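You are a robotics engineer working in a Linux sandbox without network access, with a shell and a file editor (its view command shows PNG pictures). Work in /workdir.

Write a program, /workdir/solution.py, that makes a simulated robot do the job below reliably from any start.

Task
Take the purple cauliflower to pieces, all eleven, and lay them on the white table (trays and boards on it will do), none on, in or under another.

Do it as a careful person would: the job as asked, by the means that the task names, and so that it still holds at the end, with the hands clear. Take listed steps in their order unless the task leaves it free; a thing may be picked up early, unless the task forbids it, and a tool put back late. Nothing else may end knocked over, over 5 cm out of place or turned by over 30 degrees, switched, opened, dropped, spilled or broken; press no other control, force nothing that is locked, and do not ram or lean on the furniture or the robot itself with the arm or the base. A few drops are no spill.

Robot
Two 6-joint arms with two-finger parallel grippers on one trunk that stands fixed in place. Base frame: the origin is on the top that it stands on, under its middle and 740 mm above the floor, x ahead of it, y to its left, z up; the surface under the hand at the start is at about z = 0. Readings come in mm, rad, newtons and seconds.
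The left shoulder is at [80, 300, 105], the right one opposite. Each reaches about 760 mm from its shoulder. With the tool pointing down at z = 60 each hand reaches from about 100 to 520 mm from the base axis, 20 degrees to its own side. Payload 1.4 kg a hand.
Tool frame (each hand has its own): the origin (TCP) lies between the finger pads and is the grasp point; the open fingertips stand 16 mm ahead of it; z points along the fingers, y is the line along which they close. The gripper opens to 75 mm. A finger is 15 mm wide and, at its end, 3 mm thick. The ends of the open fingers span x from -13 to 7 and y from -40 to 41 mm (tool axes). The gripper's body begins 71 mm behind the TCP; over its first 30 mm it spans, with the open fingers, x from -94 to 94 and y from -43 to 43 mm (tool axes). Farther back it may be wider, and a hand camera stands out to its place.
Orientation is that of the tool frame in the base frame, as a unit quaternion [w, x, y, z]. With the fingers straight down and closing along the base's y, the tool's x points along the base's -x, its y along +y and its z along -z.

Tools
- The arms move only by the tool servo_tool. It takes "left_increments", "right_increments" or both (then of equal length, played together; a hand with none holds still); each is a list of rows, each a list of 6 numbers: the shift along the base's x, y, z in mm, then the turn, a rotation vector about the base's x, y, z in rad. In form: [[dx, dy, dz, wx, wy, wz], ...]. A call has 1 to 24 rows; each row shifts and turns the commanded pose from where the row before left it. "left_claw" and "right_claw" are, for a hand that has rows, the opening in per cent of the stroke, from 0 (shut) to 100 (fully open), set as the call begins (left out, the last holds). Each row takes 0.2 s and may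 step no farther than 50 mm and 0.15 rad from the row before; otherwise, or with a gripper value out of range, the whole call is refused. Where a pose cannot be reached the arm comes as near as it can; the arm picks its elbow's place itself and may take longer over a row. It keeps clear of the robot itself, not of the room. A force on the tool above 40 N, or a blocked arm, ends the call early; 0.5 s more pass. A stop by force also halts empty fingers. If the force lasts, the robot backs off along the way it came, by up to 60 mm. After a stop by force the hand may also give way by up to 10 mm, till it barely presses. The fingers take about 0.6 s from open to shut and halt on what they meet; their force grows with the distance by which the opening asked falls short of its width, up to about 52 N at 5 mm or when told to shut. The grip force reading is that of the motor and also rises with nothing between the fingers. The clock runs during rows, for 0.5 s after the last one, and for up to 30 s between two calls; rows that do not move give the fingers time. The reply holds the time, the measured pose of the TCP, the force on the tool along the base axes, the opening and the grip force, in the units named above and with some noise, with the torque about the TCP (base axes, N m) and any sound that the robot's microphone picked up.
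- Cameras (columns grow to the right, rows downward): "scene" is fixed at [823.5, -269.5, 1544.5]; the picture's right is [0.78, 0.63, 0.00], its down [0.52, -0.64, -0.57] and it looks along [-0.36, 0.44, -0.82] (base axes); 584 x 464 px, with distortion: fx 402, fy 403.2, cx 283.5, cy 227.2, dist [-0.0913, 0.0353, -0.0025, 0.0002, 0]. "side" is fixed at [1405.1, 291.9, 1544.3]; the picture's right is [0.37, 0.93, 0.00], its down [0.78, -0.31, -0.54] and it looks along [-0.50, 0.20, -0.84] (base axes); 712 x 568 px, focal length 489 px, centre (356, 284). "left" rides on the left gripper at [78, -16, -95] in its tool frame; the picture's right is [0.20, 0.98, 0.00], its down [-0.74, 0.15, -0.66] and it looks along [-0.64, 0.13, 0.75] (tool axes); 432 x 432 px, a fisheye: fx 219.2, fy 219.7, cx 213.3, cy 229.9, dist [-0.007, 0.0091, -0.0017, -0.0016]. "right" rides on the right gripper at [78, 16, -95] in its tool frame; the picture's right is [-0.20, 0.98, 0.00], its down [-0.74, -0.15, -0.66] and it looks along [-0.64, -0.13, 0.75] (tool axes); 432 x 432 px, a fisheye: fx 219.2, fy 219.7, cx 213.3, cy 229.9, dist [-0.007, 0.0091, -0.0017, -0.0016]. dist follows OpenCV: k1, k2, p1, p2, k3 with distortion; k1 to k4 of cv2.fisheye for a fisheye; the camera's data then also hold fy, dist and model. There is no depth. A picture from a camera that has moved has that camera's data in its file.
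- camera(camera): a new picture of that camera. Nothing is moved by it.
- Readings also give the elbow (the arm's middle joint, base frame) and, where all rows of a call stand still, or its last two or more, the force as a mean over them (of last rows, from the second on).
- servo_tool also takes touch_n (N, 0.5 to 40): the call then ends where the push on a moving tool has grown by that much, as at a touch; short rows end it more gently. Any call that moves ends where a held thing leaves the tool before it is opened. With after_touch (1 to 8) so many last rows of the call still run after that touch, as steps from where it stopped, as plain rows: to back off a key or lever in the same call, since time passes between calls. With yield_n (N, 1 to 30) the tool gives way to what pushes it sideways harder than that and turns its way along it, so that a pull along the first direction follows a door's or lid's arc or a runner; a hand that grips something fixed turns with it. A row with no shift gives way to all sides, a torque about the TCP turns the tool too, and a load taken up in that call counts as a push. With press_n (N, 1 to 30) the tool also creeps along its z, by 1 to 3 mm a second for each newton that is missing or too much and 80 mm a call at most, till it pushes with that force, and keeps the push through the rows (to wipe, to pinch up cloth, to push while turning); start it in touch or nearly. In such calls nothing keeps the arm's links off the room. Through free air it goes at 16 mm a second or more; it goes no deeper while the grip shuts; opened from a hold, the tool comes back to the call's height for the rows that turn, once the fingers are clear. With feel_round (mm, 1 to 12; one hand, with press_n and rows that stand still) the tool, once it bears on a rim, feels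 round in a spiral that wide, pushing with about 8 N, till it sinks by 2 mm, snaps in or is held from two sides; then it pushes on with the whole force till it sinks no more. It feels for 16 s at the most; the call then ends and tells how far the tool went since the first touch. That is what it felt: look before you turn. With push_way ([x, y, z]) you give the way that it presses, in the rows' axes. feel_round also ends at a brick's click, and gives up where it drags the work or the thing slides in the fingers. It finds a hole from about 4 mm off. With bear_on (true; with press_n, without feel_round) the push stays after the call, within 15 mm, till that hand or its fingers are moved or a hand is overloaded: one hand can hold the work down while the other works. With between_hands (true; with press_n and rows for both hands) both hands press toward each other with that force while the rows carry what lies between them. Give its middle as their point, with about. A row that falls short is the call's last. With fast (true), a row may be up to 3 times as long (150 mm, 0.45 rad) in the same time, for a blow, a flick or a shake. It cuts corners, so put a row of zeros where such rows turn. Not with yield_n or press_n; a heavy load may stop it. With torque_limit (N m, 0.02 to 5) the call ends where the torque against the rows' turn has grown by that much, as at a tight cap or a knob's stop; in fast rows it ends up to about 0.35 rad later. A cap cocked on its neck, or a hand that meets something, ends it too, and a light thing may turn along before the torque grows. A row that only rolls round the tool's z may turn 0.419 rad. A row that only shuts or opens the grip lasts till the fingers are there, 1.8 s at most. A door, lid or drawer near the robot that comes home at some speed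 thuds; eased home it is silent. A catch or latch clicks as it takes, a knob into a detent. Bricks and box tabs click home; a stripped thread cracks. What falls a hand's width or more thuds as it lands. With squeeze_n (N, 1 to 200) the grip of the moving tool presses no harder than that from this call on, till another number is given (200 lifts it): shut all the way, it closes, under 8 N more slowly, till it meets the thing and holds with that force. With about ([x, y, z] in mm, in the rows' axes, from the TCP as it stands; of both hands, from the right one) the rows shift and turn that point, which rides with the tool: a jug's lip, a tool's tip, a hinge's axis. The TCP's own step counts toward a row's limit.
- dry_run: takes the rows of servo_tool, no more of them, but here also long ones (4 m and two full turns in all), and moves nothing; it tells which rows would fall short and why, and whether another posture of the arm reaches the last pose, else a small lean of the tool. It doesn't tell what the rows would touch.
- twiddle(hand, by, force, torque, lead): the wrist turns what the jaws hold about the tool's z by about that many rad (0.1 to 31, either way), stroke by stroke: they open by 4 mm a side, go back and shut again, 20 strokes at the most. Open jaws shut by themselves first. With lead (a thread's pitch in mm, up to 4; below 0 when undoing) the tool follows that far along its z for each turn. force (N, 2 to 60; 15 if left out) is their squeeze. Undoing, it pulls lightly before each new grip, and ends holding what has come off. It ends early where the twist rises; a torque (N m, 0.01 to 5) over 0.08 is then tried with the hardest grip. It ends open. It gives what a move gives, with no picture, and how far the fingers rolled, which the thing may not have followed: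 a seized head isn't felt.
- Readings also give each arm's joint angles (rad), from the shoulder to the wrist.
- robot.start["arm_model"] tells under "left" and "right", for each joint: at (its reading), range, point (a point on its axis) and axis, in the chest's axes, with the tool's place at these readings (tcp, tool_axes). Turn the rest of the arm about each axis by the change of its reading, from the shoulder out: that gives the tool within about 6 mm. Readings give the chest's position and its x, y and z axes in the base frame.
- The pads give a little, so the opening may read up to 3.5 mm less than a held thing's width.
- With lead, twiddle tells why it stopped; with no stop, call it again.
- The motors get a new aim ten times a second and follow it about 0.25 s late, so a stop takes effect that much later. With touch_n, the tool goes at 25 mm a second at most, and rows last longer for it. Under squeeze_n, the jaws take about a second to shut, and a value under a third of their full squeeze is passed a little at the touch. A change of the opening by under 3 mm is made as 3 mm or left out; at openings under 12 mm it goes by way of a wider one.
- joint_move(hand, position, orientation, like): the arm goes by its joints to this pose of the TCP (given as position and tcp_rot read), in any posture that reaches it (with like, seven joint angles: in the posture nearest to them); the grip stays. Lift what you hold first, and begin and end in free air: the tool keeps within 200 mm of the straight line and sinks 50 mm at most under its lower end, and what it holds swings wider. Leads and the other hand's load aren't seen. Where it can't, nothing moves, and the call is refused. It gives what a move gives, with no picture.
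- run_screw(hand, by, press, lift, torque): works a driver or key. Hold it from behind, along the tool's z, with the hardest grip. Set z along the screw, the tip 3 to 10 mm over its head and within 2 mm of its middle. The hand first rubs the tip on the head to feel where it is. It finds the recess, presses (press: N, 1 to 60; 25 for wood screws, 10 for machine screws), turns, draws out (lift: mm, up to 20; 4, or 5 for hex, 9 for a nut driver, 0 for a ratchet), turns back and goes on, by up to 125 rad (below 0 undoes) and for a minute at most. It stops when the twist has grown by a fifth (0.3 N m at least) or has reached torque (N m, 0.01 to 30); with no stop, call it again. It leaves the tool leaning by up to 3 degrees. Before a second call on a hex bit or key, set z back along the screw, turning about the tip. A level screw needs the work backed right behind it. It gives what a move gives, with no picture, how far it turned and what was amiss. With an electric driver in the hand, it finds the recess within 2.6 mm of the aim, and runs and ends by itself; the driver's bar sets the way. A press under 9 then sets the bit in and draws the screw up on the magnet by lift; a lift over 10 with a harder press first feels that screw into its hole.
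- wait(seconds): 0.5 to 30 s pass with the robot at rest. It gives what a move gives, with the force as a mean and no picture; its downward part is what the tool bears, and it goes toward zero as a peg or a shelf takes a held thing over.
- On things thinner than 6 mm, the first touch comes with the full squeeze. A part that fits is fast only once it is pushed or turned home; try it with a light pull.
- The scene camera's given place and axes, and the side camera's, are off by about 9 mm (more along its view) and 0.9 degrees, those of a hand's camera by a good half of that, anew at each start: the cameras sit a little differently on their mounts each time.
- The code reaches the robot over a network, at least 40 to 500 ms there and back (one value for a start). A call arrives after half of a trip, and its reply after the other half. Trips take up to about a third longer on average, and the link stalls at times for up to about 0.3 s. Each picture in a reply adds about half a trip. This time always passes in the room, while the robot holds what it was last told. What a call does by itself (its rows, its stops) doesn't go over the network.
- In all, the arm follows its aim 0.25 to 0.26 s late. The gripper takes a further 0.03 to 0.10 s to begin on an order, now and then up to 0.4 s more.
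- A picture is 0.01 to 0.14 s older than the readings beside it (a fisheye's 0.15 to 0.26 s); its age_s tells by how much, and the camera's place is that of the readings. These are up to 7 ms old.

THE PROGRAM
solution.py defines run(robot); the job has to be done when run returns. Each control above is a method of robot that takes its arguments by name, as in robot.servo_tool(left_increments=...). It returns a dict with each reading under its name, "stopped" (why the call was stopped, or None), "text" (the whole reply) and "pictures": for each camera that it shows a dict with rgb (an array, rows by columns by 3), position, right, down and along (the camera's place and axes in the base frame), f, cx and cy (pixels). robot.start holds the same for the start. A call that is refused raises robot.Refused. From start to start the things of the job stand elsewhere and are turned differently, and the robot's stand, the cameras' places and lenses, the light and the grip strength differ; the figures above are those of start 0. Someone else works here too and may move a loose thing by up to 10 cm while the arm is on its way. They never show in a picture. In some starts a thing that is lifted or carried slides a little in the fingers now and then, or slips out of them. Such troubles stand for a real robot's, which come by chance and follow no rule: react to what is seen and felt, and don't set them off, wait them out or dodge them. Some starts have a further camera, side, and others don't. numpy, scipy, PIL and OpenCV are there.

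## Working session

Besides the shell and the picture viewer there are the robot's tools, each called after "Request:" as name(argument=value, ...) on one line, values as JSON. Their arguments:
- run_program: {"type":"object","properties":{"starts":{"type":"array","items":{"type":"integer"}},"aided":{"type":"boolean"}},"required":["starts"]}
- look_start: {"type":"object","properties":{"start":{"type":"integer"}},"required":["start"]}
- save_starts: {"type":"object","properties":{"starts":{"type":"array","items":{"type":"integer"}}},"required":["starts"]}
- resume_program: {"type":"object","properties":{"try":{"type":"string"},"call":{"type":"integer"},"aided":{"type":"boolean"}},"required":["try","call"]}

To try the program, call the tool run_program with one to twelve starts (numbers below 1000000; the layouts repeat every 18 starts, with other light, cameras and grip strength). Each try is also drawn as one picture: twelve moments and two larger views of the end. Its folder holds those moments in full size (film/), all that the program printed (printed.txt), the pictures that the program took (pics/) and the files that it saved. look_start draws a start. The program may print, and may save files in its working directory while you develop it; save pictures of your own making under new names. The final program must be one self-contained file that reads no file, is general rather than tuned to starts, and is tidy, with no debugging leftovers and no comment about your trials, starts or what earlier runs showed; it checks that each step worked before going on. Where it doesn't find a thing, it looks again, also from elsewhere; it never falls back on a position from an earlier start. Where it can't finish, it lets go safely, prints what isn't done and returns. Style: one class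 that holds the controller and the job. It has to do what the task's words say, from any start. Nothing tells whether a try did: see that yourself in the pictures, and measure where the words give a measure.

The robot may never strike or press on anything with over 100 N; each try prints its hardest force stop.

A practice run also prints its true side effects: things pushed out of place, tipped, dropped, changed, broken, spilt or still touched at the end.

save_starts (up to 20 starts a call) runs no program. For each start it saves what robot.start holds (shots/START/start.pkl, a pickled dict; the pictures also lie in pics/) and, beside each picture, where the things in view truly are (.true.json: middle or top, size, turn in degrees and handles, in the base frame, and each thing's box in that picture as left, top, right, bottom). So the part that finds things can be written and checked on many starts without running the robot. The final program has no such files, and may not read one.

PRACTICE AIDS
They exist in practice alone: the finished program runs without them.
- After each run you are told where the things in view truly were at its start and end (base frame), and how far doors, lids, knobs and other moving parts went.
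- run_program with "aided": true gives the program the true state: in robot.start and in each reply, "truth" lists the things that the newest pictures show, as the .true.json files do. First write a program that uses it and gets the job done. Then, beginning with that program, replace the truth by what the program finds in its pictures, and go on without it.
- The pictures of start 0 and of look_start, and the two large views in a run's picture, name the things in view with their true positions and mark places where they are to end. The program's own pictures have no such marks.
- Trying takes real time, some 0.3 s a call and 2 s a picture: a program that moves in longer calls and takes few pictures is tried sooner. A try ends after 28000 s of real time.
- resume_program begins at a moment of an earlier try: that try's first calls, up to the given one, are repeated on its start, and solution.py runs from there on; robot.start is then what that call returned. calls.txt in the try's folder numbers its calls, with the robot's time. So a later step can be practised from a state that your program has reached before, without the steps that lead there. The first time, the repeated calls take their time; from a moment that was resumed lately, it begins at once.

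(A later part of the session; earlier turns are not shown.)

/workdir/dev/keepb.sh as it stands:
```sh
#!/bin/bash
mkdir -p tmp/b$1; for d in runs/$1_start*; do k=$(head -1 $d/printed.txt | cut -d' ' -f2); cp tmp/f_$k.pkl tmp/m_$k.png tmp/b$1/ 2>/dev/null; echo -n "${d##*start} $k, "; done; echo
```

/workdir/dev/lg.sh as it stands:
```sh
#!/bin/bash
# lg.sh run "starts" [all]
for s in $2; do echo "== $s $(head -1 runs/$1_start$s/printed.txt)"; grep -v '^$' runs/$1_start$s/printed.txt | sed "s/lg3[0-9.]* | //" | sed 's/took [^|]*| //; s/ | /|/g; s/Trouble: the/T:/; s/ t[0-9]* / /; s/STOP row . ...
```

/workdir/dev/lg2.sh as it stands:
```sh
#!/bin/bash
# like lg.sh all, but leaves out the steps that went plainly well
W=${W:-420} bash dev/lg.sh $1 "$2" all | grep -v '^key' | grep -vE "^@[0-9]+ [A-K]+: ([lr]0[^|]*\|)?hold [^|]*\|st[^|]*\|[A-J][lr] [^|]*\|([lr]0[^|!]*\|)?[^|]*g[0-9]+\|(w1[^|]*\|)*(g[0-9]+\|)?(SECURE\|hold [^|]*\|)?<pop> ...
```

Request:
run_program(starts=[127,128,129,130,131,132,133,134,135,136,137,138])

```text
start 127: the program ran to its end; ended at 1099 s after 488 calls; force stops 0; side effects: none; picture: runs/153_start127/film.png
truly, at the start (base frame, mm): white table top [345.0, -31.0, 0.0], turned 90.0 degrees; purple cauliflower middle [187.0, -32.0, 31.0], turned 87.0 degrees; purple floret middle [191.0, 30.0, 30.0], turned 87.0 degrees; purple floret middle [191.0, 19.0, 55.0], turned 87.0 degrees; purple floret middle [214.0, 17.0, 33.0], turned 87.0 degrees; purple floret middle [189.0, -7.0, 71.0], turned 87.0 degrees; purple floret middle [213.0, -5.0, 56.0], turned 87.0 degrees; purple floret middle [228.0, -10.0, 32.0], turned 87.0 degrees; purple floret middle [194.0, -34.0, 67.0], turned 87.0 degrees; purple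 floret middle [221.0, -35.0, 38.0], turned 87.0 degrees; purple floret middle [189.0, -52.0, 55.0], turned 87.0 degrees; purple floret middle [208.0, -52.0, 35.0], turned 87.0 degrees; crank knob middle [305.0, -250.0, -222.0], turned 90.0 degrees; yellow parts board middle [206.0, -12.0, 6.0], turned -93.0 degrees; grinding ring middle [310.0, 195.0, -231.0], turned -90.0 degrees; green hopper middle [395.0, -140.0, -220.0], turned -90.0 degrees
truly, at the end (base frame, mm): white table top [345.0, -31.0, 0.0], turned 90.0 degrees; purple cauliflower middle [349.0, 224.0, 9.0], turned -24.0 degrees; purple floret middle [236.0, -175.0, 22.0], turned 171.0 degrees; purple floret middle [366.0, -218.0, 21.0], turned -39.0 degrees; purple floret middle [329.0, 14.0, 26.0], turned -136.0 degrees; purple floret middle [504.0, 254.0, 27.0], turned 162.0 degrees; purple floret middle [339.0, -106.0, 28.0], turned -99.0 degrees; purple floret middle [436.0, -42.0, 13.0], turned -147.0 degrees; purple floret middle [426.0, -262.0, 20.0], turned -79.0 degrees; purple floret middle [521.0, -124.0, 13.0], turned -42.0 degrees; purple floret middle [511.0, -240.0, 14.0], turned 159.0 degrees; purple floret middle [436.0, -153.0, 20.0], turned 30.0 degrees; yellow parts board middle [206.0, -12.0, 6.0], turned -93.0 degrees
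truly, parts that move: window handle turns from 0 (shut) to 90 (open) degrees: 0 at the start, 0 to 0 on the way, 0 at the end

start 128: the program ran to its end; ended at 2371 s after 979 calls; force stops 0; side effects: none; picture: runs/153_start128/film.png
truly, at the start (base frame, mm): white table top [345.0, -31.0, 0.0], turned 90.0 degrees; purple cauliflower middle [202.0, -36.0, 31.0], turned 114.0 degrees; purple floret middle [177.0, 21.0, 30.0], turned 114.0 degrees; purple floret middle [183.0, 11.0, 55.0], turned 114.0 degrees; purple floret middle [204.0, 20.0, 33.0], turned 114.0 degrees; purple floret middle [193.0, -13.0, 71.0], turned 114.0 degrees; purple floret middle [213.0, 0.0, 56.0], turned 114.0 degrees; purple floret middle [228.0, 3.0, 32.0], turned 114.0 degrees; purple floret middle [210.0, -35.0, 67.0], turned 114.0 degrees; purple floret middle [234.0, -23.0, 38.0], turned 114.0 degrees; purple floret middle [213.0, -52.0, 55.0], turned 114.0 degrees; purple floret middle [231.0, -44.0, 35.0], turned 114.0 degrees; yellow parts board middle [210.0, -9.0, 6.0], turned -66.0 degrees
truly, at the end (base frame, mm): white table top [345.0, -31.0, 0.0], turned 90.0 degrees; purple cauliflower middle [308.0, 249.0, 9.0], turned -19.0 degrees; purple floret middle [252.0, -32.0, 34.0], turned -169.0 degrees; purple floret middle [400.0, -197.0, 26.0], turned -58.0 degrees; purple floret middle [350.0, -11.0, 26.0], turned -146.0 degrees; purple floret middle [443.0, 226.0, 20.0], turned 172.0 degrees; purple floret middle [411.0, -84.0, 16.0], turned -103.0 degrees; purple floret middle [531.0, -29.0, 27.0], turned 28.0 degrees; purple floret middle [495.0, -197.0, 13.0], turned -13.0 degrees; purple floret middle [293.0, -190.0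, 13.0], turned -45.0 degrees; purple floret middle [529.0, -118.0, 14.0], turned 171.0 degrees; purple floret middle [578.0, -166.0, 8.0], turned 13.0 degrees; yellow parts board middle [210.0, -9.0, 6.0], turned -66.0 degrees
truly, parts that move: window handle turns from 0 (shut) to 90 (open) degrees: 0 at the start, 0 to 0 on the way, 0 at the end

start 129: the program ran to its end; ended at 924 s after 434 calls; force stops 0; side effects: none; picture: runs/153_start129/film.png
truly, at the start (base frame, mm): white table top [345.0, 69.0, 0.0], turned 90.0 degrees; purple cauliflower middle [195.0, 64.0, 31.0], turned 93.0 degrees; purple floret middle [194.0, 115.0, 55.0], turned 93.0 degrees; purple floret middle [194.0, 89.0, 71.0], turned 93.0 degrees; purple floret middle [218.0, 93.0, 56.0], turned 93.0 degrees; purple floret middle [233.0, 90.0, 32.0], turned 93.0 degrees; purple floret middle [203.0, 62.0, 67.0], turned 93.0 degrees; purple floret middle [229.0, 64.0, 38.0], turned 93.0 degrees; purple floret middle [199.0, 44.0, 55.0], turned 93.0 degrees; purple floret middle [218.0, 46.0, 35.0], turned 93.0 degrees; yellow parts board middle [212.0, 85.0, 6.0], turned -87.0 degrees; vinegar cruet middle [275.0, -690.0, 46.0], turned 90.0 degrees
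truly, at the end (base frame, mm): white table top [345.0, 69.0, 0.0], turned 90.0 degrees; purple cauliflower middle [477.0, 228.0, 9.0], turned -16.0 degrees; purple floret middle [522.0, -35.0, 22.0], turned 169.0 degrees; purple floret middle [382.0, -196.0, 14.0], turned 103.0 degrees; purple floret middle [268.0, 28.0, 38.0], turned -133.0 degrees; purple floret middle [341.0, 244.0, 14.0], turned 149.0 degrees; purple floret middle [281.0, -173.0, 16.0], turned -96.0 degrees; purple floret middle [400.0, -88.0, 27.0], turned 25.0 degrees; purple floret middle [487.0, -286.0, 14.0], turned 118.0 degrees; purple floret middle [462.0, -136.0, 13.0], turned -43.0 degrees; purple floret middle [572.0, -238.0, 14.0], turned 140.0 degrees; purple floret middle [230.0, -66.0, 20.0], turned 67.0 degrees; yellow parts board middle [212.0, 85.0, 6.0], turned -87.0 degrees
truly, parts that move: window handle turns from 0 (shut) to 90 (open) degrees: 0 at the start, 0 to 0 on the way, 0 at the end

start 130: the program ran to its end; ended at 1191 s after 546 calls; force stops 0; side effects: none; picture: runs/153_start130/film.png
truly, at the start (base frame, mm): white table top [345.0, -31.0, 0.0], turned 90.0 degrees; purple cauliflower middle [179.0, -9.0, 31.0], turned 85.0 degrees; purple floret middle [184.0, 41.0, 55.0], turned 85.0 degrees; purple floret middle [207.0, 39.0, 33.0], turned 85.0 degrees; purple floret middle [181.0, 16.0, 71.0], turned 85.0 degrees; purple floret middle [205.0, 17.0, 56.0], turned 85.0 degrees; purple floret middle [220.0, 12.0, 32.0], turned 85.0 degrees; purple floret middle [186.0, -12.0, 67.0], turned 85.0 degrees; purple floret middle [213.0, -13.0, 38.0], turned 85.0 degrees; purple floret middle [180.0, -29.0, 55.0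], turned 85.0 degrees; purple floret middle [199.0, -30.0, 35.0], turned 85.0 degrees; yellow parts board middle [198.0, 10.0, 6.0], turned -95.0 degrees
truly, at the end (base frame, mm): white table top [345.0, -31.0, 0.0], turned 90.0 degrees; purple cauliflower middle [393.0, 215.0, 9.0], turned -20.0 degrees; purple floret middle [228.0, -66.0, 34.0], turned -174.0 degrees; purple floret middle [392.0, -243.0, 27.0], turned -69.0 degrees; purple floret middle [547.0, -201.0, 16.0], turned -172.0 degrees; purple floret middle [288.0, 190.0, 12.0], turned -166.0 degrees; purple floret middle [491.0, -133.0, 16.0], turned -107.0 degrees; purple floret middle [512.0, -22.0, 27.0], turned 28.0 degrees; purple floret middle [484.0, -246.0, 20.0], turned -78.0 degrees; purple floret middle [244.0, -223.0, 13.0], turned -48.0 degrees; purple floret middle [337.0, -138.0, 14.0], turned 153.0 degrees; purple floret middle [206.0, 64.0, 32.0], turned 77.0 degrees; yellow parts board middle [198.0, 10.0, 6.0], turned -95.0 degrees
truly, parts that move: window handle turns from 0 (shut) to 90 (open) degrees: 0 at the start, 0 to 0 on the way, 0 at the end

start 131: the program ran to its end; ended at 928 s after 438 calls; force stops 0; side effects: none; picture: runs/153_start131/film.png
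truly, at the start (base frame, mm): white table top [345.0, -131.0, 0.0], turned 90.0 degrees; purple cauliflower middle [193.0, -142.0, 31.0], turned 93.0 degrees; purple floret middle [189.0, -81.0, 30.0], turned 93.0 degrees; purple floret middle [192.0, -92.0, 55.0], turned 93.0 degrees; purple floret middle [215.0, -91.0, 33.0], turned 93.0 degrees; purple floret middle [192.0, -118.0, 71.0], turned 93.0 degrees; purple floret middle [216.0, -113.0, 56.0], turned 93.0 degrees; purple floret middle [231.0, -116.0, 32.0], turned 93.0 degrees; purple floret middle [200.0, -144.0, 67.0], turned 93.0 degrees; purple floret middle [227.0, -142.0, 38.0], turned 93.0 degrees; purple floret middle [197.0, -162.0, 55.0], turned 93.0 degrees; yellow parts board middle [210.0, -121.0, 6.0], turned -87.0 degrees; crank knob middle [305.0, -350.0, -222.0], turned 90.0 degrees; green hopper middle [395.0, -240.0, -220.0], turned -90.0 degrees; crank nut middle [400.0, -365.0, -234.0], turned 90.0 degrees; blue parts board middle [305.0, -265.0, -244.0], turned -90.0 degrees
truly, at the end (base frame, mm): white table top [345.0, -131.0, 0.0], turned 90.0 degrees; purple cauliflower middle [575.0, 191.0, 9.0], turned -20.0 degrees; purple floret middle [254.0, -129.0, 34.0], turned 180.0 degrees; purple floret middle [563.0, -215.0, 21.0], turned -18.0 degrees; purple floret middle [295.0, 66.0, 26.0], turned -127.0 degrees; purple floret middle [428.0, 231.0, 14.0], turned -177.0 degrees; purple floret middle [284.0, -282.0, 17.0], turned 169.0 degrees; purple floret middle [415.0, -29.0, 13.0], turned -143.0 degrees; purple floret middle [429.0, -251.0, 20.0], turned -76.0 degrees; purple floret middle [524.0, -61.0, 13.0], turned -39.0 degrees; purple floret middle [454.0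, -141.0, 14.0], turned 157.0 degrees; purple floret middle [358.0, -170.0, 20.0], turned 33.0 degrees; yellow parts board middle [210.0, -121.0, 6.0], turned -87.0 degrees

start 132: the program ran to its end; ended at 941 s after 420 calls; force stops 0; side effects: none; picture: runs/153_start132/film.png
truly, at the start (base frame, mm): white table top [345.0, -31.0, 0.0], turned 90.0 degrees; purple cauliflower middle [203.0, 1.0, 31.0], turned 100.0 degrees; purple floret middle [192.0, 62.0, 30.0], turned 100.0 degrees; purple floret middle [195.0, 51.0, 55.0], turned 100.0 degrees; purple floret middle [218.0, 54.0, 33.0], turned 100.0 degrees; purple floret middle [199.0, 25.0, 71.0], turned 100.0 degrees; purple floret middle [222.0, 33.0, 56.0], turned 100.0 degrees; purple floret middle [237.0, 32.0, 32.0], turned 100.0 degrees; purple floret middle [210.0, 0.0, 67.0], turned 100.0 degrees; purple floret middle [237.0, 6.0, 38.0], turned 100.0 degrees; purple floret middle [209.0, -18.0, 55.0], turned 100.0 degrees; purple floret middle [228.0, -14.0, 35.0], turned 100.0 degrees; yellow parts board middle [217.0, 24.0, 6.0], turned -80.0 degrees
truly, at the end (base frame, mm): white table top [345.0, -31.0, 0.0], turned 90.0 degrees; purple cauliflower middle [441.0, 231.0, 9.0], turned -21.0 degrees; purple floret middle [156.0, 23.0, 34.0], turned -152.0 degrees; purple floret middle [336.0, -227.0, 14.0], turned 102.0 degrees; purple floret middle [228.0, -45.0, 38.0], turned -140.0 degrees; purple floret middle [352.0, 145.0, 27.0], turned 149.0 degrees; purple floret middle [260.0, -162.0, 16.0], turned -97.0 degrees; purple floret middle [408.0, -46.0, 12.0], turned 161.0 degrees; purple floret middle [442.0, -278.0, 14.0], turned 127.0 degrees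; purple floret middle [351.0, -146.0, 13.0], turned -31.0 degrees; purple floret middle [558.0, -248.0, 14.0], turned -75.0 degrees; purple floret middle [500.0, -143.0, 20.0], turned 30.0 degrees; yellow parts board middle [217.0, 24.0, 6.0], turned -80.0 degrees
truly, parts that move: window handle turns from 0 (shut) to 90 (open) degrees: 0 at the start, 0 to 0 on the way, 0 at the end

start 133: the program ran to its end; ended at 874 s after 426 calls; force stops 0; side effects: none; picture: runs/153_start133/film.png
truly, at the start (base frame, mm): white table top [345.0, 19.0, 0.0], turned 90.0 degrees; purple cauliflower middle [177.0, 43.0, 31.0], turned 83.0 degrees; purple floret middle [185.0, 105.0, 30.0], turned 83.0 degrees; purple floret middle [185.0, 94.0, 55.0], turned 83.0 degrees; purple floret middle [208.0, 90.0, 33.0], turned 83.0 degrees; purple floret middle [181.0, 68.0, 71.0], turned 83.0 degrees; purple floret middle [205.0, 69.0, 56.0], turned 83.0 degrees; purple floret middle [220.0, 63.0, 32.0], turned 83.0 degrees; purple floret middle [185.0, 40.0, 67.0], turned 83.0 degrees; purple floret middle [211.0, 38.0, 38.0], turned 83.0 degrees; purple floret middle [178.0, 23.0, 55.0], turned 83.0 degrees; purple floret middle [197.0, 21.0, 35.0], turned 83.0 degrees; yellow parts board middle [198.0, 62.0, 6.0], turned -97.0 degrees; grinding ring middle [310.0, 245.0, -231.0], turned -90.0 degrees; crank knob middle [305.0, -200.0, -222.0], turned 90.0 degrees; feed paddle middle [310.0, 165.0, -231.0], turned -90.0 degrees
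truly, at the end (base frame, mm): white table top [345.0, 19.0, 0.0], turned 90.0 degrees; purple cauliflower middle [442.0, 238.0, 9.0], turned -17.0 degrees; purple floret middle [209.0, 33.0, 34.0], turned -155.0 degrees; purple floret middle [353.0, -232.0, 14.0], turned 135.0 degrees; purple floret middle [188.0, -89.0, 26.0], turned -136.0 degrees; purple floret middle [372.0, 109.0, 27.0], turned 140.0 degrees; purple floret middle [397.0, -47.0, 16.0], turned -86.0 degrees; purple floret middle [467.0, -246.0, 20.0], turned -76.0 degrees; purple floret middle [482.0, -144.0, 13.0], turned -37.0 degrees; purple floret middle [560.0, -230.0, 14.0], turned 142.0 degrees; purple floret middle [347.0, -131.0, 20.0], turned 43.0 degrees; yellow parts board middle [198.0, 62.0, 6.0], turned -97.0 degrees
truly, parts that move: window handle turns from 0 (shut) to 90 (open) degrees: 0 at the start, 0 to 0 on the way, 0 at the end

start 134: the program ran to its end; ended at 930 s after 422 calls; force stops 0; side effects: none; picture: runs/153_start134/film.png
truly, at the start (base frame, mm): white table top [345.0, -131.0, 0.0], turned 90.0 degrees; purple cauliflower middle [199.0, -155.0, 31.0], turned 91.0 degrees; purple floret middle [198.0, -93.0, 30.0], turned 91.0 degrees; purple floret middle [199.0, -104.0, 55.0], turned 91.0 degrees; purple floret middle [222.0, -104.0, 33.0], turned 91.0 degrees; purple floret middle [199.0, -130.0, 71.0], turned 91.0 degrees; purple floret middle [223.0, -126.0, 56.0], turned 91.0 degrees; purple floret middle [238.0, -129.0, 32.0], turned 91.0 degrees; purple floret middle [207.0, -157.0, 67.0], turned 91.0 degrees; purple floret middle [233.0, -155.0, 38.0], turned 91.0 degrees; purple floret middle [203.0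, -174.0, 55.0], turned 91.0 degrees; purple floret middle [222.0, -174.0, 35.0], turned 91.0 degrees; yellow parts board middle [217.0, -134.0, 6.0], turned -89.0 degrees
truly, at the end (base frame, mm): white table top [345.0, -131.0, 0.0], turned 90.0 degrees; purple cauliflower middle [533.0, 218.0, 9.0], turned -21.0 degrees; purple floret middle [161.0, -79.0, 34.0], turned -158.0 degrees; purple floret middle [367.0, -170.0, 14.0], turned 110.0 degrees; purple floret middle [355.0, 0.0, 26.0], turned -144.0 degrees; purple floret middle [407.0, 259.0, 13.0], turned -90.0 degrees; purple floret middle [466.0, 6.0, 16.0], turned -94.0 degrees; purple floret middle [576.0, -225.0, 27.0], turned 6.0 degrees; purple floret middle [460.0, -229.0, 20.0], turned -75.0 degrees; purple floret middle [410.0, -104.0, 13.0], turned -36.0 degrees; purple floret middle [523.0, -122.0, 14.0], turned -91.0 degrees; purple floret middle [258.0, -145.0, 32.0], turned 48.0 degrees; yellow parts board middle [217.0, -134.0, 6.0], turned -89.0 degrees
truly, parts that move: window handle turns from 0 (shut) to 90 (open) degrees: 0 at the start, 0 to 0 on the way, 0 at the end

start 135: the program ran to its end; ended at 963 s after 446 calls; force stops 0; side effects: none; picture: runs/153_start135/film.png
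truly, at the start (base frame, mm): white table top [345.0, -31.0, 0.0], turned 90.0 degrees; purple cauliflower middle [183.0, -66.0, 31.0], turned 92.0 degrees; purple floret middle [181.0, -4.0, 30.0], turned 92.0 degrees; purple floret middle [183.0, -15.0, 55.0], turned 92.0 degrees; purple floret middle [206.0, -15.0, 33.0], turned 92.0 degrees; purple floret middle [183.0, -41.0, 71.0], turned 92.0 degrees; purple floret middle [206.0, -37.0, 56.0], turned 92.0 degrees; purple floret middle [222.0, -40.0, 32.0], turned 92.0 degrees; purple floret middle [191.0, -68.0, 67.0], turned 92.0 degrees; purple floret middle [218.0, -66.0, 38.0], turned 92.0 degrees; purple floret middle [187.0, -86.0, 55.0], turned 92.0 degrees; purple floret middle [206.0, -85.0, 35.0], turned 92.0 degrees; yellow parts board middle [200.0, -45.0, 6.0], turned -88.0 degrees; crank knob middle [305.0, -250.0, -222.0], turned 90.0 degrees; crank nut middle [400.0, -265.0, -234.0], turned 90.0 degrees; grinding ring middle [310.0, 195.0, -231.0], turned -90.0 degrees
truly, at the end (base frame, mm): white table top [345.0, -31.0, 0.0], turned 90.0 degrees; purple cauliflower middle [358.0, 233.0, 9.0], turned -21.0 degrees; purple floret middle [604.0, -194.0, 22.0], turned 149.0 degrees; purple floret middle [428.0, -236.0, 14.0], turned 106.0 degrees; purple floret middle [367.0, -27.0, 26.0], turned -146.0 degrees; purple floret middle [498.0, 267.0, 14.0], turned -177.0 degrees; purple floret middle [466.0, -53.0, 16.0], turned -88.0 degrees; purple floret middle [574.0, -109.0, 13.0], turned -163.0 degrees; purple floret middle [526.0, -259.0, 20.0], turned -82.0 degrees; purple floret middle [468.0, -161.0, 13.0], turned -48.0 degrees; purple floret middle [298.0, -255.0, 14.0],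 turned -63.0 degrees; purple floret middle [381.0, -162.0, 20.0], turned 39.0 degrees; yellow parts board middle [200.0, -45.0, 6.0], turned -88.0 degrees

start 136: the program ran to its end; ended at 962 s after 447 calls; force stops 0; side effects: none; picture: runs/153_start136/film.png
truly, at the start (base frame, mm): white table top [345.0, -31.0, 0.0], turned 90.0 degrees; purple cauliflower middle [195.0, -7.0, 31.0], turned 92.0 degrees; purple floret middle [193.0, 54.0, 30.0], turned 92.0 degrees; purple floret middle [195.0, 43.0, 55.0], turned 92.0 degrees; purple floret middle [217.0, 43.0, 33.0], turned 92.0 degrees; purple floret middle [195.0, 17.0, 71.0], turned 92.0 degrees; purple floret middle [218.0, 22.0, 56.0], turned 92.0 degrees; purple floret middle [234.0, 18.0, 32.0], turned 92.0 degrees; purple floret middle [202.0, -9.0, 67.0], turned 92.0 degrees; purple floret middle [229.0, -7.0, 38.0], turned 92.0 degrees; purple floret middle [199.0, -27.0, 55.0], turned 92.0 degrees; purple floret middle [218.0, -26.0, 35.0], turned 92.0 degrees; yellow parts board middle [212.0, 14.0, 6.0], turned -88.0 degrees; crank knob middle [305.0, -250.0, -222.0], turned 90.0 degrees; crank nut middle [400.0, -265.0, -234.0], turned 90.0 degrees; grinding ring middle [310.0, 195.0, -231.0], turned -90.0 degrees
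truly, at the end (base frame, mm): white table top [345.0, -31.0, 0.0], turned 90.0 degrees; purple cauliflower middle [353.0, 245.0, 9.0], turned -18.0 degrees; purple floret middle [233.0, -45.0, 34.0], turned -170.0 degrees; purple floret middle [555.0, -225.0, 27.0], turned -71.0 degrees; purple floret middle [350.0, -21.0, 26.0], turned -147.0 degrees; purple floret middle [527.0, 273.0, 14.0], turned -149.0 degrees; purple floret middle [226.0, -151.0, 16.0], turned -83.0 degrees; purple floret middle [535.0, -46.0, 27.0], turned 22.0 degrees; purple floret middle [419.0, -258.0, 20.0], turned -78.0 degrees; purple floret middle [464.0, -150.0, 16.0], turned 155.0 degrees; purple floret middle [304.0, -254.0, 14.0], turned -67.0 degrees; purple floret middle [361.0, -140.0, 20.0], turned 42.0 degrees; yellow parts board middle [212.0, 14.0, 6.0], turned -88.0 degrees
truly, parts that move: window handle turns from 0 (shut) to 90 (open) degrees: 0 at the start, 0 to 0 on the way, 0 at the end

start 137: the program ran to its end; ended at 885 s after 413 calls; force stops 0; side effects: none; picture: runs/153_start137/film.png
truly, at the start (base frame, mm): white table top [345.0, 19.0, 0.0], turned 90.0 degrees; purple cauliflower middle [183.0, 55.0, 31.0], turned 78.0 degrees; purple floret middle [197.0, 115.0, 30.0], turned 78.0 degrees; purple floret middle [196.0, 104.0, 55.0], turned 78.0 degrees; purple floret middle [218.0, 98.0, 33.0], turned 78.0 degrees; purple floret middle [189.0, 79.0, 71.0], turned 78.0 degrees; purple floret middle [213.0, 77.0, 56.0], turned 78.0 degrees; purple floret middle [227.0, 70.0, 32.0], turned 78.0 degrees; purple floret middle [190.0, 51.0, 67.0], turned 78.0 degrees; purple floret middle [217.0, 46.0, 38.0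], turned 78.0 degrees; purple floret middle [182.0, 35.0, 55.0], turned 78.0 degrees; purple floret middle [201.0, 31.0, 35.0], turned 78.0 degrees; yellow parts board middle [206.0, 71.0, 6.0], turned -102.0 degrees; grinding ring middle [310.0, 245.0, -231.0], turned -90.0 degrees; crank knob middle [305.0, -200.0, -222.0], turned 90.0 degrees; thumb nut middle [400.0, 160.0, -234.0], turned 90.0 degrees
truly, at the end (base frame, mm): white table top [345.0, 19.0, 0.0], turned 90.0 degrees; purple cauliflower middle [427.0, 210.0, 9.0], turned -21.0 degrees; purple floret middle [526.0, -42.0, 22.0], turned 166.0 degrees; purple floret middle [380.0, -192.0, 27.0], turned -62.0 degrees; purple floret middle [289.0, 238.0, 14.0], turned 171.0 degrees; purple floret middle [411.0, -86.0, 13.0], turned -152.0 degrees; purple floret middle [452.0, -246.0, 20.0], turned -78.0 degrees; purple floret middle [268.0, -252.0, 13.0], turned -50.0 degrees; purple floret middle [525.0, -151.0, 21.0], turned -74.0 degrees; purple floret middle [589.0, -227.0, 20.0], turned 18.0 degrees; yellow parts board middle [205.0, 71.0, 6.0], turned -102.0 degrees
truly, parts that move: window handle turns from 0 (shut) to 90 (open) degrees: 0 at the start, 0 to 0 on the way, 0 at the end

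start 138: the program ran to its end; ended at 1418 s after 628 calls; force stops 0; side effects: none; picture: runs/153_start138/film.png
truly, at the start (base frame, mm): white table top [331.0, 45.0, 0.0], turned -180.0 degrees; purple cauliflower middle [360.0, -97.0, 31.0], turned -171.0 degrees; purple floret middle [299.0, -107.0, 30.0], turned -171.0 degrees; purple floret middle [310.0, -104.0, 55.0], turned -171.0 degrees; purple floret middle [307.0, -81.0, 33.0], turned -171.0 degrees; purple floret middle [335.0, -101.0, 71.0], turned -171.0 degrees; purple floret middle [328.0, -78.0, 56.0], turned -171.0 degrees; purple floret middle [330.0, -62.0, 32.0], turned -171.0 degrees; purple floret middle [361.0, -90.0, 67.0], turned -171.0 degrees; purple floret middle [356.0, -63.0, 38.0], turned -171.0 degrees; purple floret middle [379.0, -91.0, 55.0], turned -171.0 degrees; purple floret middle [376.0, -72.0, 35.0], turned -171.0 degrees; yellow parts board middle [337.0, -83.0, 6.0], turned 9.0 degrees
truly, at the end (base frame, mm): white table top [331.0, 45.0, 0.0], turned -180.0 degrees; purple cauliflower middle [561.0, -228.0, 9.0], turned 173.0 degrees; purple floret middle [164.0, 45.0, 22.0], turned -108.0 degrees; purple floret middle [559.0, 218.0, 21.0], turned -91.0 degrees; purple floret middle [338.0, 95.0, 16.0], turned 144.0 degrees; purple floret middle [413.0, -252.0, 27.0], turned -179.0 degrees; purple floret middle [279.0, 198.0, 15.0], turned -139.0 degrees; purple floret middle [238.0, 119.0, 27.0], turned 139.0 degrees; purple floret middle [415.0, 270.0, 20.0], turned -89.0 degrees; purple floret middle [514.0, 48.0, 13.0], turned -102.0 degrees; purple floret middle [341.0, 208.0, 14.0], turned 118.0 degrees; purple floret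 middle [438.0, 119.0, 20.0], turned -14.0 degrees; yellow parts board middle [337.0, -83.0, 6.0], turned 9.0 degrees
truly, parts that move: window handle turns from 0 (shut) to 90 (open) degrees: 0 at the start, 0 to 0 on the way, 0 at the end
```

```bash
cd /workdir; bash dev/keepb.sh 153; W=420 bash dev/lg2.sh 153 "127 129 130 131 132 133 134 135 136 137 138"
```

```text
127 d4799, 128 d219, 129 d4523, 130 d5334, 131 d5004, 132 d3106, 133 d5792, 134 d4646, 135 d4923, 136 d6168, 137 d4803, 138 d651, 
== 127 key d4799
new 248,-21|new 246,-68|new 231,-8|new 221,26|
@8 ABCDEFGHIJK: new 205,-40|id l 205,-40,30 True 0.62 163,-28,11 yaw91 up -0.01,0.00,1.00|cal 1,0,0,2,2,-2 2,0,0,0,2,-1 mount 5:5,-2,-6 4:9,-1,-9|
@16 ABCDEFGHIJK: Dl f0.4 s1 c1|24,-35,70/21,-1,78 g32|w10 21,-27,67 g32|w12 19,-19,62 g33|w12 17,-10,58 g33|w13 15,-3,55 g33|w14 9,1,53 g33|<pop>|w16 9,12,49 g32|l0.49 -4,8,-40 9° |lay 479,250|
@215 ACEFHK: hold 0.44 1,-2,-4 -5,-1,-3° g36.5|st1 345,50,173 up0.9|Hr f0.0 s1|-5,-44,4/-5,-44,49 g42|g38|SECURE|hold 0.56 1,-2,-1 -1,0,0° g36.9|st8 312,41,173 up0.4|Hr f0.0 s1|-5,-42,5/-6,-42,50 g42|g38|<pop>|+F21 (19:21) g38,36|lay 535,-121|
@312 ACFK: l0.58 -7,1,12 24° |HOLD 0.58 -5,5,-6 -25,-4,3° g33.0|st10 340,44,195 up0.7|Fr f3.5 s-1|18,-45,1/18,-46,35 g31|g29|SECURE|Trouble: a pose is out of reach
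@361 ACFK: INSPECT|hold 0.70 1,-2,1 -3,0,1° g36.2|st0 317,15,83 up0.9|0.72|
@468 K: INSPECT|HOLD 0.85 2,2,-1 -12,2,-3° g35.3|st0 315,5,90 up0.9|0.00|
@475 K: lay 355,240|SURVEY|7|10|
END @488 cpu89 K
== 129 key d4523
new 233,90|new 221,62|new 232,38|new 216,117|
@8 ABCDEFGHIJK: new 210,63|id l 210,63,30 True 0.66 163,66,11 yaw91 up -0.01,0.00,1.00|cal -1,1,0,3,2,1 0,0,1,1,0,1 mount 5:3,1,1 4:11,-5,-8|
@16 ABCDEFGHIJK: Dl f0.4 s1 c0|25,-35,70/21,-1,77 g32|w10 29,-30,66 g32|w12 33,-24,63 g32|w12 37,-19,59 g34|<pop>|w13 43,-9,52 g34|l0.48 -6,1,-38 9° |lay 343,237|
@212 ACEFHK: hold 0.45 -2,0,0 -4,-2,-3° g35.5|st1 330,65,154 up1.0|Hr f0.0 s1|-6,-43,5/-6,-43,50 g42|g38|SECURE|hold 0.55 2,-2,-2 -2,0,1° g35.8|st8 308,32,171 up0.4|Hr f0.0 s1|-4,-45,6/-3,-45,49 g40|g38|<pop>|+F21 (19:20) g38,36|new 524,-227|lay 472,-140|
@279 ACEFK: hold 0.51 4,-1,-2 -3,1,0° g35.5|st5 243,43,201 up0.9|Er f0.4 s1|PINCH 37,34|8,-47,42/36,-25,49 g34|g30|<pop>|+F25 (23:21) g29,35|lay 269,-161|
@411 K: INSPECT|HOLD 0.93 4,1,-3 -10,3,-2° g34.2|st0 312,17,83 up0.9|0.00|
@418 K: lay 476,242|SURVEY|8|9|6|
END @434 cpu75 K
== 130 key d5334
new 228,40|new 205,16|new 224,-1|new 209,35|
@10 ABCDEFGHIJK: new 207,6|id l 207,6,30 True 0.68 155,-7,12 yaw84 up 0.00,-0.01,1.00|cal 0,0,0,0,-1,0 1,0,0,0,1,0 mount 4:1,-3,-1 4:11,4,-5|
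@18 ABCDEFGHIJK: Dl f0.4 s1 c0|25,-34,69/22,0,77 g32|<pop>|w10 24,-30,64 g33|l0.46 0,6,-44 0° |lay 282,165|
@141 ACEFHIJK: hold 0.72 -3,0,-3 -3,-1,-2° g35.5|st8 364,27,160 up0.5|Ir f0.0 s1|-34,-18,21/-1,-18,38 g33|g23|LEFTr|+F19 (17:16) g0,35|T: floret slipped out of the fingers
@169 ACEFHIJK: INSPECT|hold 0.72 -3,1,-3 -8,-2,-3° g34.6|st0 322,5,84 up0.9|0.59|
@174 ACEFHIJK: hold 0.66 -3,1,-3 -9,-2,-3° g34.6|st10 417,14,182 up0.5|Ir f0.0 s1|-33,-16,18/-3,-16,32 g31|g23|LEFTr|+F19 (17:15) g0,34|T: floret slipped out of the fingers
@204 ACEFHIJK: INSPECT|HOLD 0.69 -4,1,-2 -10,-4,-3° g34.4|st0 320,7,80 up0.9|0.67|
@209 ACEFHIJK: hold 0.66 -3,1,-3 -11,-4,-3° g34.4|st9 401,8,136 up0.5|Ir f0.0 s1|-34,-18,24/-4,-17,38 g30|g23|SECURE|l0.71 -1,-4,5 11° |hold 0.80 2,-2,1 0,0,0° g35.3|LEFTr|+F19 (17:16) g0,35|T: floret slipped out of the fingers
@247 ACEFHIJK: INSPECT|hold 0.74 2,0,1 -4,1,1° g35.1|st0 322,10,86 up0.9|0.63|
@252 ACEFHIJK: hold 0.67 2,0,2 -5,0,0° g34.9|st14 383,20,167 up0.6|Ir f0.4 s1|-32,-16,20/-3,-15,34 g29|g23|LEFTr|+F19 (17:15) g0,35|T: floret slipped out of the fingers
@281 ACEFHIJK: INSPECT|hold 0.73 3,0,1 -5,1,0° g34.9|st0 325,11,87 up0.9|0.63|
@471 AK: l0.74 -2,1,6 10° |HOLD 0.74 2,4,-3 -17,0,1° g33.2|st5 319,15,123 up0.2|Ar f0.0 s1|56,-13,3/56,-13,32 g26|g25|SECURE|HOLD 0.71 -3,-1,-6 -1,0,0° g35.7|lg36.3|HOLD 0.73 -5,-1,-5 0,0,1° g35.5|<pop>|+F21 (19:19) g25,34|new 530,-204|lay 237,-73|
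@523 K: INSPECT|HOLD 0.83 -2,-1,-7 -2,2,-3° g34.2|st0 322,4,90 up0.9|0.00|
@530 K: new 473,-203 470,-85|lay 401,225|SURVEY|5|9|8|
END @546 cpu114 K
== 131 key d5004
new 244,-156|new 234,-116|new 229,-94|
@8 ABCDEFGHIJK: new 211,-179|id l 211,-179,30 True 0.66 153,-149,11 yaw95 up -0.01,-0.00,1.00|r0.62 22,-18,-10 5° |cal -1,0,1,3,0,-1 2,-1,-1,5,1,-1 mount 5:3,0,6 4:-5,1,1|
@16 ABCDEFGHIJK: TURN|Dl f0.4 s1 c0|25,-35,70/22,-1,78 g32|w5 19,-33,68 g32|<pop>|yaw99|
@33 ABCDEFGHIJK: Dl f0.4 s1 c1|24,-35,69/21,-2,76 g31|w10 22,-25,65 g31|l0.49 -7,9,-43 1° |lay 424,234|
@188 ACEFHJK: hold 0.75 -2,-1,-1 -2,-8,-3° g36.7|st23 520,-56,253 up0.6|Jr f9.3 s-1|PINCH 43,36|-26,-36,7/-27,-36,46 g36|g33|<pop>|+F20 (17:19) g33,37|lay 344,-173|
@223 ACEFHK: l0.39!|l0.40!|HOLD 0.40 -2,-1,-1 -2,-8,-3° g36.7|st1 351,56,120 up1.0|Hr f0.0 s1|-4,-43,4/-4,-44,47 g40|g38|SECURE|hold 0.50 1,-2,2 0,0,0° g37.1|st8 318,-3,183 up0.3|Hr f0.0 s1|-9,-41,4/-10,-41,47 g40|g38|<pop>|+F21 (19:21) g38,37|lay 525,-64|
@414 K: INSPECT|hold 0.89 4,0,2 -5,6,-2° g35.7|st0 322,6,83 up0.9|0.00|
@421 K: lay 564,202|SURVEY|8|8|7|
END @438 cpu84 K
== 132 key d3106
new 246,21|new 227,14|new 237,5|new 223,43|new 207,40|new 225,30|
@16 ABCDEFGHIJK: new 209,34|id l 209,34,30 True 0.71 190,6,12 yaw104 up 0.00,0.01,1.00|cal 1,0,-1,-1,1,-1 2,-1,-1,0,1,-1 mount 5:-2,2,0 3:3,0,4|
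@24 ABCDEFGHIJK: Dl f0.4 s1 c1|25,-35,70/22,-1,78 g32|w10 22,-32,70 g32|<pop>|w12 22,-29,67 g34|l0.53 5,16,-43 10° |lay 348,152|
@213 ACEFHK: l0.41!|l0.44 1,0,1 0° |hold 0.44 -1,-1,-1 -4,-3,-2° g36.1|st1 292,46,153 up1.0|Hr f0.0 s1|-4,-43,4/-4,-43,48 g41|g39|SECURE|hold 0.57 2,-2,-1 -2,0,0° g36.1|st8 307,32,180 up0.4|Hr f0.0 s1|-5,-43,3/-5,-43,48 g42|g39|<pop>|+F21 (19:19) g38,36|lay 384,-147|
@400 K: INSPECT|HOLD 0.83 4,1,-2 -10,4,-3° g34.8|st0 313,6,91 up0.9|0.00|
@408 K: lay 463,243|SURVEY|10|
END @420 cpu76 K
== 133 key d5792
new 228,84|new 206,61|new 202,85|
@8 ABCDEFGHIJK: new 204,54|id l 204,54,30 True 0.67 150,47,11 yaw82 up -0.00,-0.01,1.00|cal -1,0,0,1,-1,1 -1,1,1,2,1,0 mount 5:-2,-2,-1 4:-5,-7,9|
@16 ABCDEFGHIJK: Dl f0.4 s1 c1|24,-36,70/21,-2,77 g32|w10 21,-34,70 g35|w12 16,-32,69 g35|w12 9,-32,68 g35|w13 1,-32,67 g35|w14 -10,-36,66 g35|<pop>|w16 -19,-31,65 g33|l0.46 5,16,-43 3° |lay 355,111|
@183 ACEFHJK: hold 0.78 -3,-1,-1 -3,-5,-3° g36.4|st20 542,21,234 up0.6|Jr f9.3 s-1|PINCH 43,35|-24,-35,8/-25,-35,46 g35|g33|<pop>|+F20 (17:23) g33,36|lay 331,-141|
@220 ACEFHK: l0.31!|l0.34!|HOLD 0.34 -3,-1,-1 -3,-5,-3° g36.2|st1 346,53,118 up1.0|Hr f0.0 s1|-7,-44,4/-7,-44,47 g40|g38|SECURE|hold 0.55 0,-2,-2 -1,0,1° g36.9|st8 332,2,172 up0.3|Hr f0.0 s1|-6,-43,5/-6,-43,49 g40|g38|<pop>|+F21 (19:20) g38,36|new 523,-226|lay 495,-152|
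@406 K: INSPECT|hold 0.88 0,1,-1 -7,3,-3° g35.4|st0 318,12,76 up0.9|0.00|
@413 K: lay 438,246|SURVEY|9|7|
END @426 cpu79 K
== 134 key d4646
new 230,-132|new 222,-127|new 230,-124|
@8 ABCDEFGHIJK: new 217,-108|id l 217,-108,30 True 0.67 194,-148,13 yaw94 up 0.01,0.00,1.00|cal 2,0,-1,-2,0,-1 1,0,0,-1,1,-1 mount 4:4,1,2 4:12,-2,-12|
@16 ABCDEFGHIJK: TURN|Dl f1.8 s1 c1|24,-36,72/20,-1,79 g33|w5 20,-34,70 g33|l0.62 -8,6,2 2° |yaw168|
@34 ABCDEFGHIJK: Dl f0.4 s-1 c2|21,-32,71/18,2,79 g32|<pop>|w10 16,-25,62 g34|l0.65 -11,15,-30 2° |lay 415,251|
@59 ABCEFGHIJK: Sr f7.5 s-1 c8|-40,4,1/-41,-23,1 g24|g22|r0.69 1,2,1 0° |
@216 ACEFHK: hold 0.53 -4,-1,2 -2,-3,-2° g35.7|st1 336,59,127 up1.0|Hr f0.0 s1|-3,-43,2/-3,-43,47 g42|g39|SECURE|hold 0.58 -2,-1,0 0,0,1° g36.9|st8 308,23,180 up0.3|Hr f0.0 s1|-6,-44,4/-6,-44,49 g41|g38|<pop>|+F21 (19:21) g38,36|lay 433,-114|
@398 K: INSPECT|hold 0.78 -1,1,-1 -8,4,-4° g35.1|st0 318,4,90 up0.9|0.00|
@405 K: lay 552,223|SURVEY|9|9|8|
END @422 cpu77 K
== 135 key d4923
new 248,-52|new 251,-132|new 241,-59|new 225,-20|
@8 ABCDEFGHIJK: new 204,-106|id l 204,-106,30 True 0.68 148,-66,11 yaw96 up -0.02,0.01,1.00|cal 1,0,1,4,2,-2 1,0,1,3,-1,-1 mount 4:5,-6,-13 4:-7,-2,6|
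@16 ABCDEFGHIJK: Dl f0.4 s1 c1|25,-36,70/22,-2,78 g32|w10 30,-31,66 g35|<pop>|w12 38,-20,56 g34|l0.52 -6,6,-35 5° |lay 488,256|
@206 ACEFHK: hold 0.43 -1,-1,-2 -4,-1,-2° g35.3|st1 323,54,182 up0.9|Hr f0.0 s1|-4,-43,4/-4,-43,46 g40|g38|SECURE|hold 0.56 1,-3,-2 -1,0,1° g36.1|st8 323,0,179 up0.4|Hr f0.0 s1|-4,-45,4/-4,-45,48 g41|g38|<pop>|+F21 (19:21) g37,35|lay 470,-167|
@328 ACK: hold 0.50 0,1,0 -9,3,-1° g34.2|st7 432,45,127 up0.1|Cr f0.4 s1|43,-34,2/42,-34,40 g35|g31|BLOCKEDl|pull False F21 (19:17) g31,34|T: floret does not come off
@356 ACK: INSPECT|HOLD 0.77 -1,2,-1 -11,2,-1° g33.8|st0 322,5,87 up0.9|0.70|
@423 K: INSPECT|HOLD 0.77 -1,3,-1 -13,2,-4° g33.4|st0 323,9,95 up0.9|0.00|
@430 K: new 424,-19|lay 347,249|SURVEY|8|9|7|
END @446 cpu81 K
== 136 key d6168
new 239,28|new 221,4|new 236,1|new 229,37|
@8 ABCDEFGHIJK: new 214,7|id l 214,7,30 True 0.67 169,-6,12 yaw92 up -0.00,-0.00,1.00|cal 0,0,0,1,0,0 1,0,0,1,0,0 mount 5:2,1,-3 4:10,-1,-3|
@16 ABCDEFGHIJK: Dl f0.4 s1 c1|25,-36,69/21,-1,77 g32|w10 20,-28,61 g34|w12 9,-16,56 g34|w12 -1,-2,53 g34|<pop>|w13 -9,12,50 g34|l0.45 -13,3,-27 7° |lay 539,259|
@144 ACEFHIJK: hold 0.76 1,-2,1 -3,2,-1° g36.5|st10 362,18,164 up0.5|Ir f0.0 s1|-34,-20,20/-3,-19,35 g31|g24|LEFTr|+F19 (17:15) g0,36|T: floret slipped out of the fingers
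@171 ACEFHIJK: INSPECT|hold 0.61 0,-1,2 -1,4,-4° g36.0|st0 320,1,87 up0.9|0.62|
@240 ACEFHK: hold 0.50 -1,-2,-1 4,5,-5° g35.8|st2 363,27,147 up1.0|Hr f1.1 s1|-2,-44,2/-2,-45,47 g42|g39|SECURE|hold 0.55 0,-3,-2 -1,0,0° g36.2|st8 337,17,174 up0.4|Hr f0.0 s1|-2,-43,3/-2,-43,47 g42|g39|<pop>|+F21 (19:21) g39,36|lay 470,-150|
@333 ACFK: hold 0.77 -2,1,-1 -8,0,-1° g35.2|st10 276,35,230 up0.9|Fr f3.5 s-1|r0.37!|18,-47,1/18,-48,35 g32|g30|<pop>|+F21 (19:20) g29,35|lay 529,-49|
@426 K: INSPECT|HOLD 0.71 -2,4,-1 -13,0,-4° g34.8|st0 326,4,88 up0.9|0.00|
@433 K: lay 361,255|SURVEY|9|10|
END @447 cpu80 K
== 137 key d4803
new 223,98|new 210,71|new 192,70|new 189,72|new 197,73|
@16 ABCDEFGHIJK: new 213,67|id l 213,67,30 True 0.66 164,63,12 yaw74 up -0.00,-0.00,1.00|cal -1,0,0,0,1,1 0,0,0,-1,0,1 mount 5:4,-1,-4 4:-5,1,3|
@24 ABCDEFGHIJK: Dl f0.4 s1 c2|25,-35,69/22,-1,77 g32|<pop>|w10 23,-32,63 g34|l0.50 -7,-2,-33 1° |lay 299,229|
@216 ACEFHK: hold 0.54 -2,0,0 -4,-3,-3° g36.3|st1 369,29,130 up1.0|Hr f0.0 s1|-6,-43,3/-6,-44,47 g42|g38|SECURE|hold 0.63 2,-2,-1 -1,0,0° g36.4|st8 325,30,177 up0.4|Hr f0.0 s1|-8,-43,6/-8,-43,49 g40|g37|<pop>|+F21 (19:21) g37,36|lay 299,-258|
@393 K: INSPECT|hold 0.88 3,0,0 -8,4,-2° g35.5|st0 316,9,87 up0.9|0.00|
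@400 K: new 429,-162|lay 431,227|SURVEY|9|8|
END @413 cpu74 K
== 138 key d651
new 344,-94|new 346,-126|new 343,-97|new 339,-55|new 342,-53|new 340,-57|new 343,-56|new 359,-39|
@16 ABCDEFGHIJK: new 346,-119|id l 346,-119,30 True 0.78 361,-116,12 yaw-172 up 0.00,0.00,1.00|cal 1,0,0,1,1,1 -1,0,0,2,1,1 mount 4:9,1,-2 4:3,6,2|
@24 ABCDEFGHIJK: Dr f0.4 s1 c1|25,-36,70/21,-2,77 g32|<pop>|w10 23,-28,59 g34|r0.54 -9,3,-29 1° |lay 387,-252|
@46 ABCEFGHIJK: Gl f1.8 s1 c3|-14,-12,69/10,-12,75 g22|g19|l0.12 4,21,2 11° |
@65 ABCEFGHIJK: st0 336,-12,112 up1.0|Kr f0.0 s-1|15,-15,-2/15,-14,39 g38|g37|hold 0.47 -2,1,0 0,0,0° g37.1|
@208 ACEFHK: hold 0.70 -3,-1,1 5,-2,-4° g36.0|st5 240,-7,279 up0.9|Hl f0.0 s1|-4,-43,6/-4,-43,50 g41|g39|SECURE|hold 0.48 4,-1,-1 1,1,-1° g36.4|st11 218,-27,319 up0.9|Hl f0.0 s1|-6,-43,5/-6,-44,50 g42|g39|<pop>|+F21 (19:19) g38,35|lay 500,32|
@292 ACFK: r0.39!|r0.32!|HOLD 0.32 4,-2,0 4,-2,-4° g34.7|st6 347,-40,233 up0.8|Fl f0.0 s1|19,-47,6/19,-47,40 g31|g29|SECURE|r0.39!|r0.24!|T: head swings in the fingers
@321 ACFK: st1 348,-14,131 up0.9|Kr f0.0 s-1|r0.44 5,2,3 4° |18,-19,-5/18,-19,34 g36|g34|r0.43 -12,-4,1 9° |HOLD 0.43 11,-2,-10 4,9,-1° g33.7|SECURE|r0.39!|r0.32 3,-10,-11 38° |HOLD 0.32 11,7,-9 -9,-34,11° g37.1|r0.36!|r0.43 -15,5,19 38° |T: head swings in the fingers
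@361 ACFK: st0 346,-22,127 up0.9|Kr f0.0 s-1|17,-20,-4/17,-20,37 g38|g37|r0.40!|r0.30!|HOLD 0.30 1,-1,0 0,0,-1° g37.1|SECURE|r0.37!|r0.32 -2,-7,-9 35° |T: head swings in the fingers
@393 ACFK: st1 310,-20,125 up0.9|Kr f0.0 s-1|17,-19,-4/18,-19,36 g37|g36|HOLD 0.42 5,-2,-4 4,4,1° g35.7|SECURE|hold 0.46 0,0,0 2,0,-1° g37.4|
@426 ACFK: INSPECT|r0.41!|r0.48 12,-3,-6 33° |HOLD 0.48 -4,4,-7 -3,-33,3° g36.7|st0 339,4,74 up0.9|l0.28!|0.28|
@434 ACFK: r0.46 -1,3,17 30° |HOLD 0.46 -6,-2,-15 23,-30,-13° g36.7|st5 324,-66,87 up0.0|Fl f0.0 s1|l0.45 -9,9,-24 11° |l0.38!|l0.39!|PINCH 38,35|16,-49,4/17,-49,42 g35|g32|SECURE|r0.33!|r0.48 -9,17,-7 27° |T: head swings in the fingers
@462 ACFK: l0.54 -5,12,2 21° |l0.48 -4,5,1 2° |st2 467,41,115 up0.4|st2 467,41,115 up0.4|Kr f0.0 s-1|23,-19,-4/23,-20,36 g37|g35|r0.43 -5,-3,-1 0° |HOLD 0.43 11,-1,-5 1,2,-1° g35.4|SECURE|hold 0.57 4,0,2 3,0,-2° g37.1|
@500 ACFK: INSPECT|hold 0.59 4,-1,2 3,1,-2° g37.1|st0 343,5,84 up0.9|0.69|
@507 ACFK: r0.40!|r0.35!|HOLD 0.35 4,-1,2 3,1,-2° g36.7|st9 402,-58,223 up0.8|Fl f0.7 s1|18,-46,5/18,-47,39 g31|g30|SECURE|hold 0.51 3,0,-2 0,1,-1° g37.7|<pop>|+F19 (17:17) g29,37|new 287,186|lay 226,115|
@606 K: INSPECT|HOLD 0.45 0,-2,2 0,-2,-12° g35.4|st0 342,4,88 up0.8|0.00|
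@613 K: new 539,120 417,-286|lay 531,-253|SURVEY|7|7|9|
END @628 cpu209 K
```

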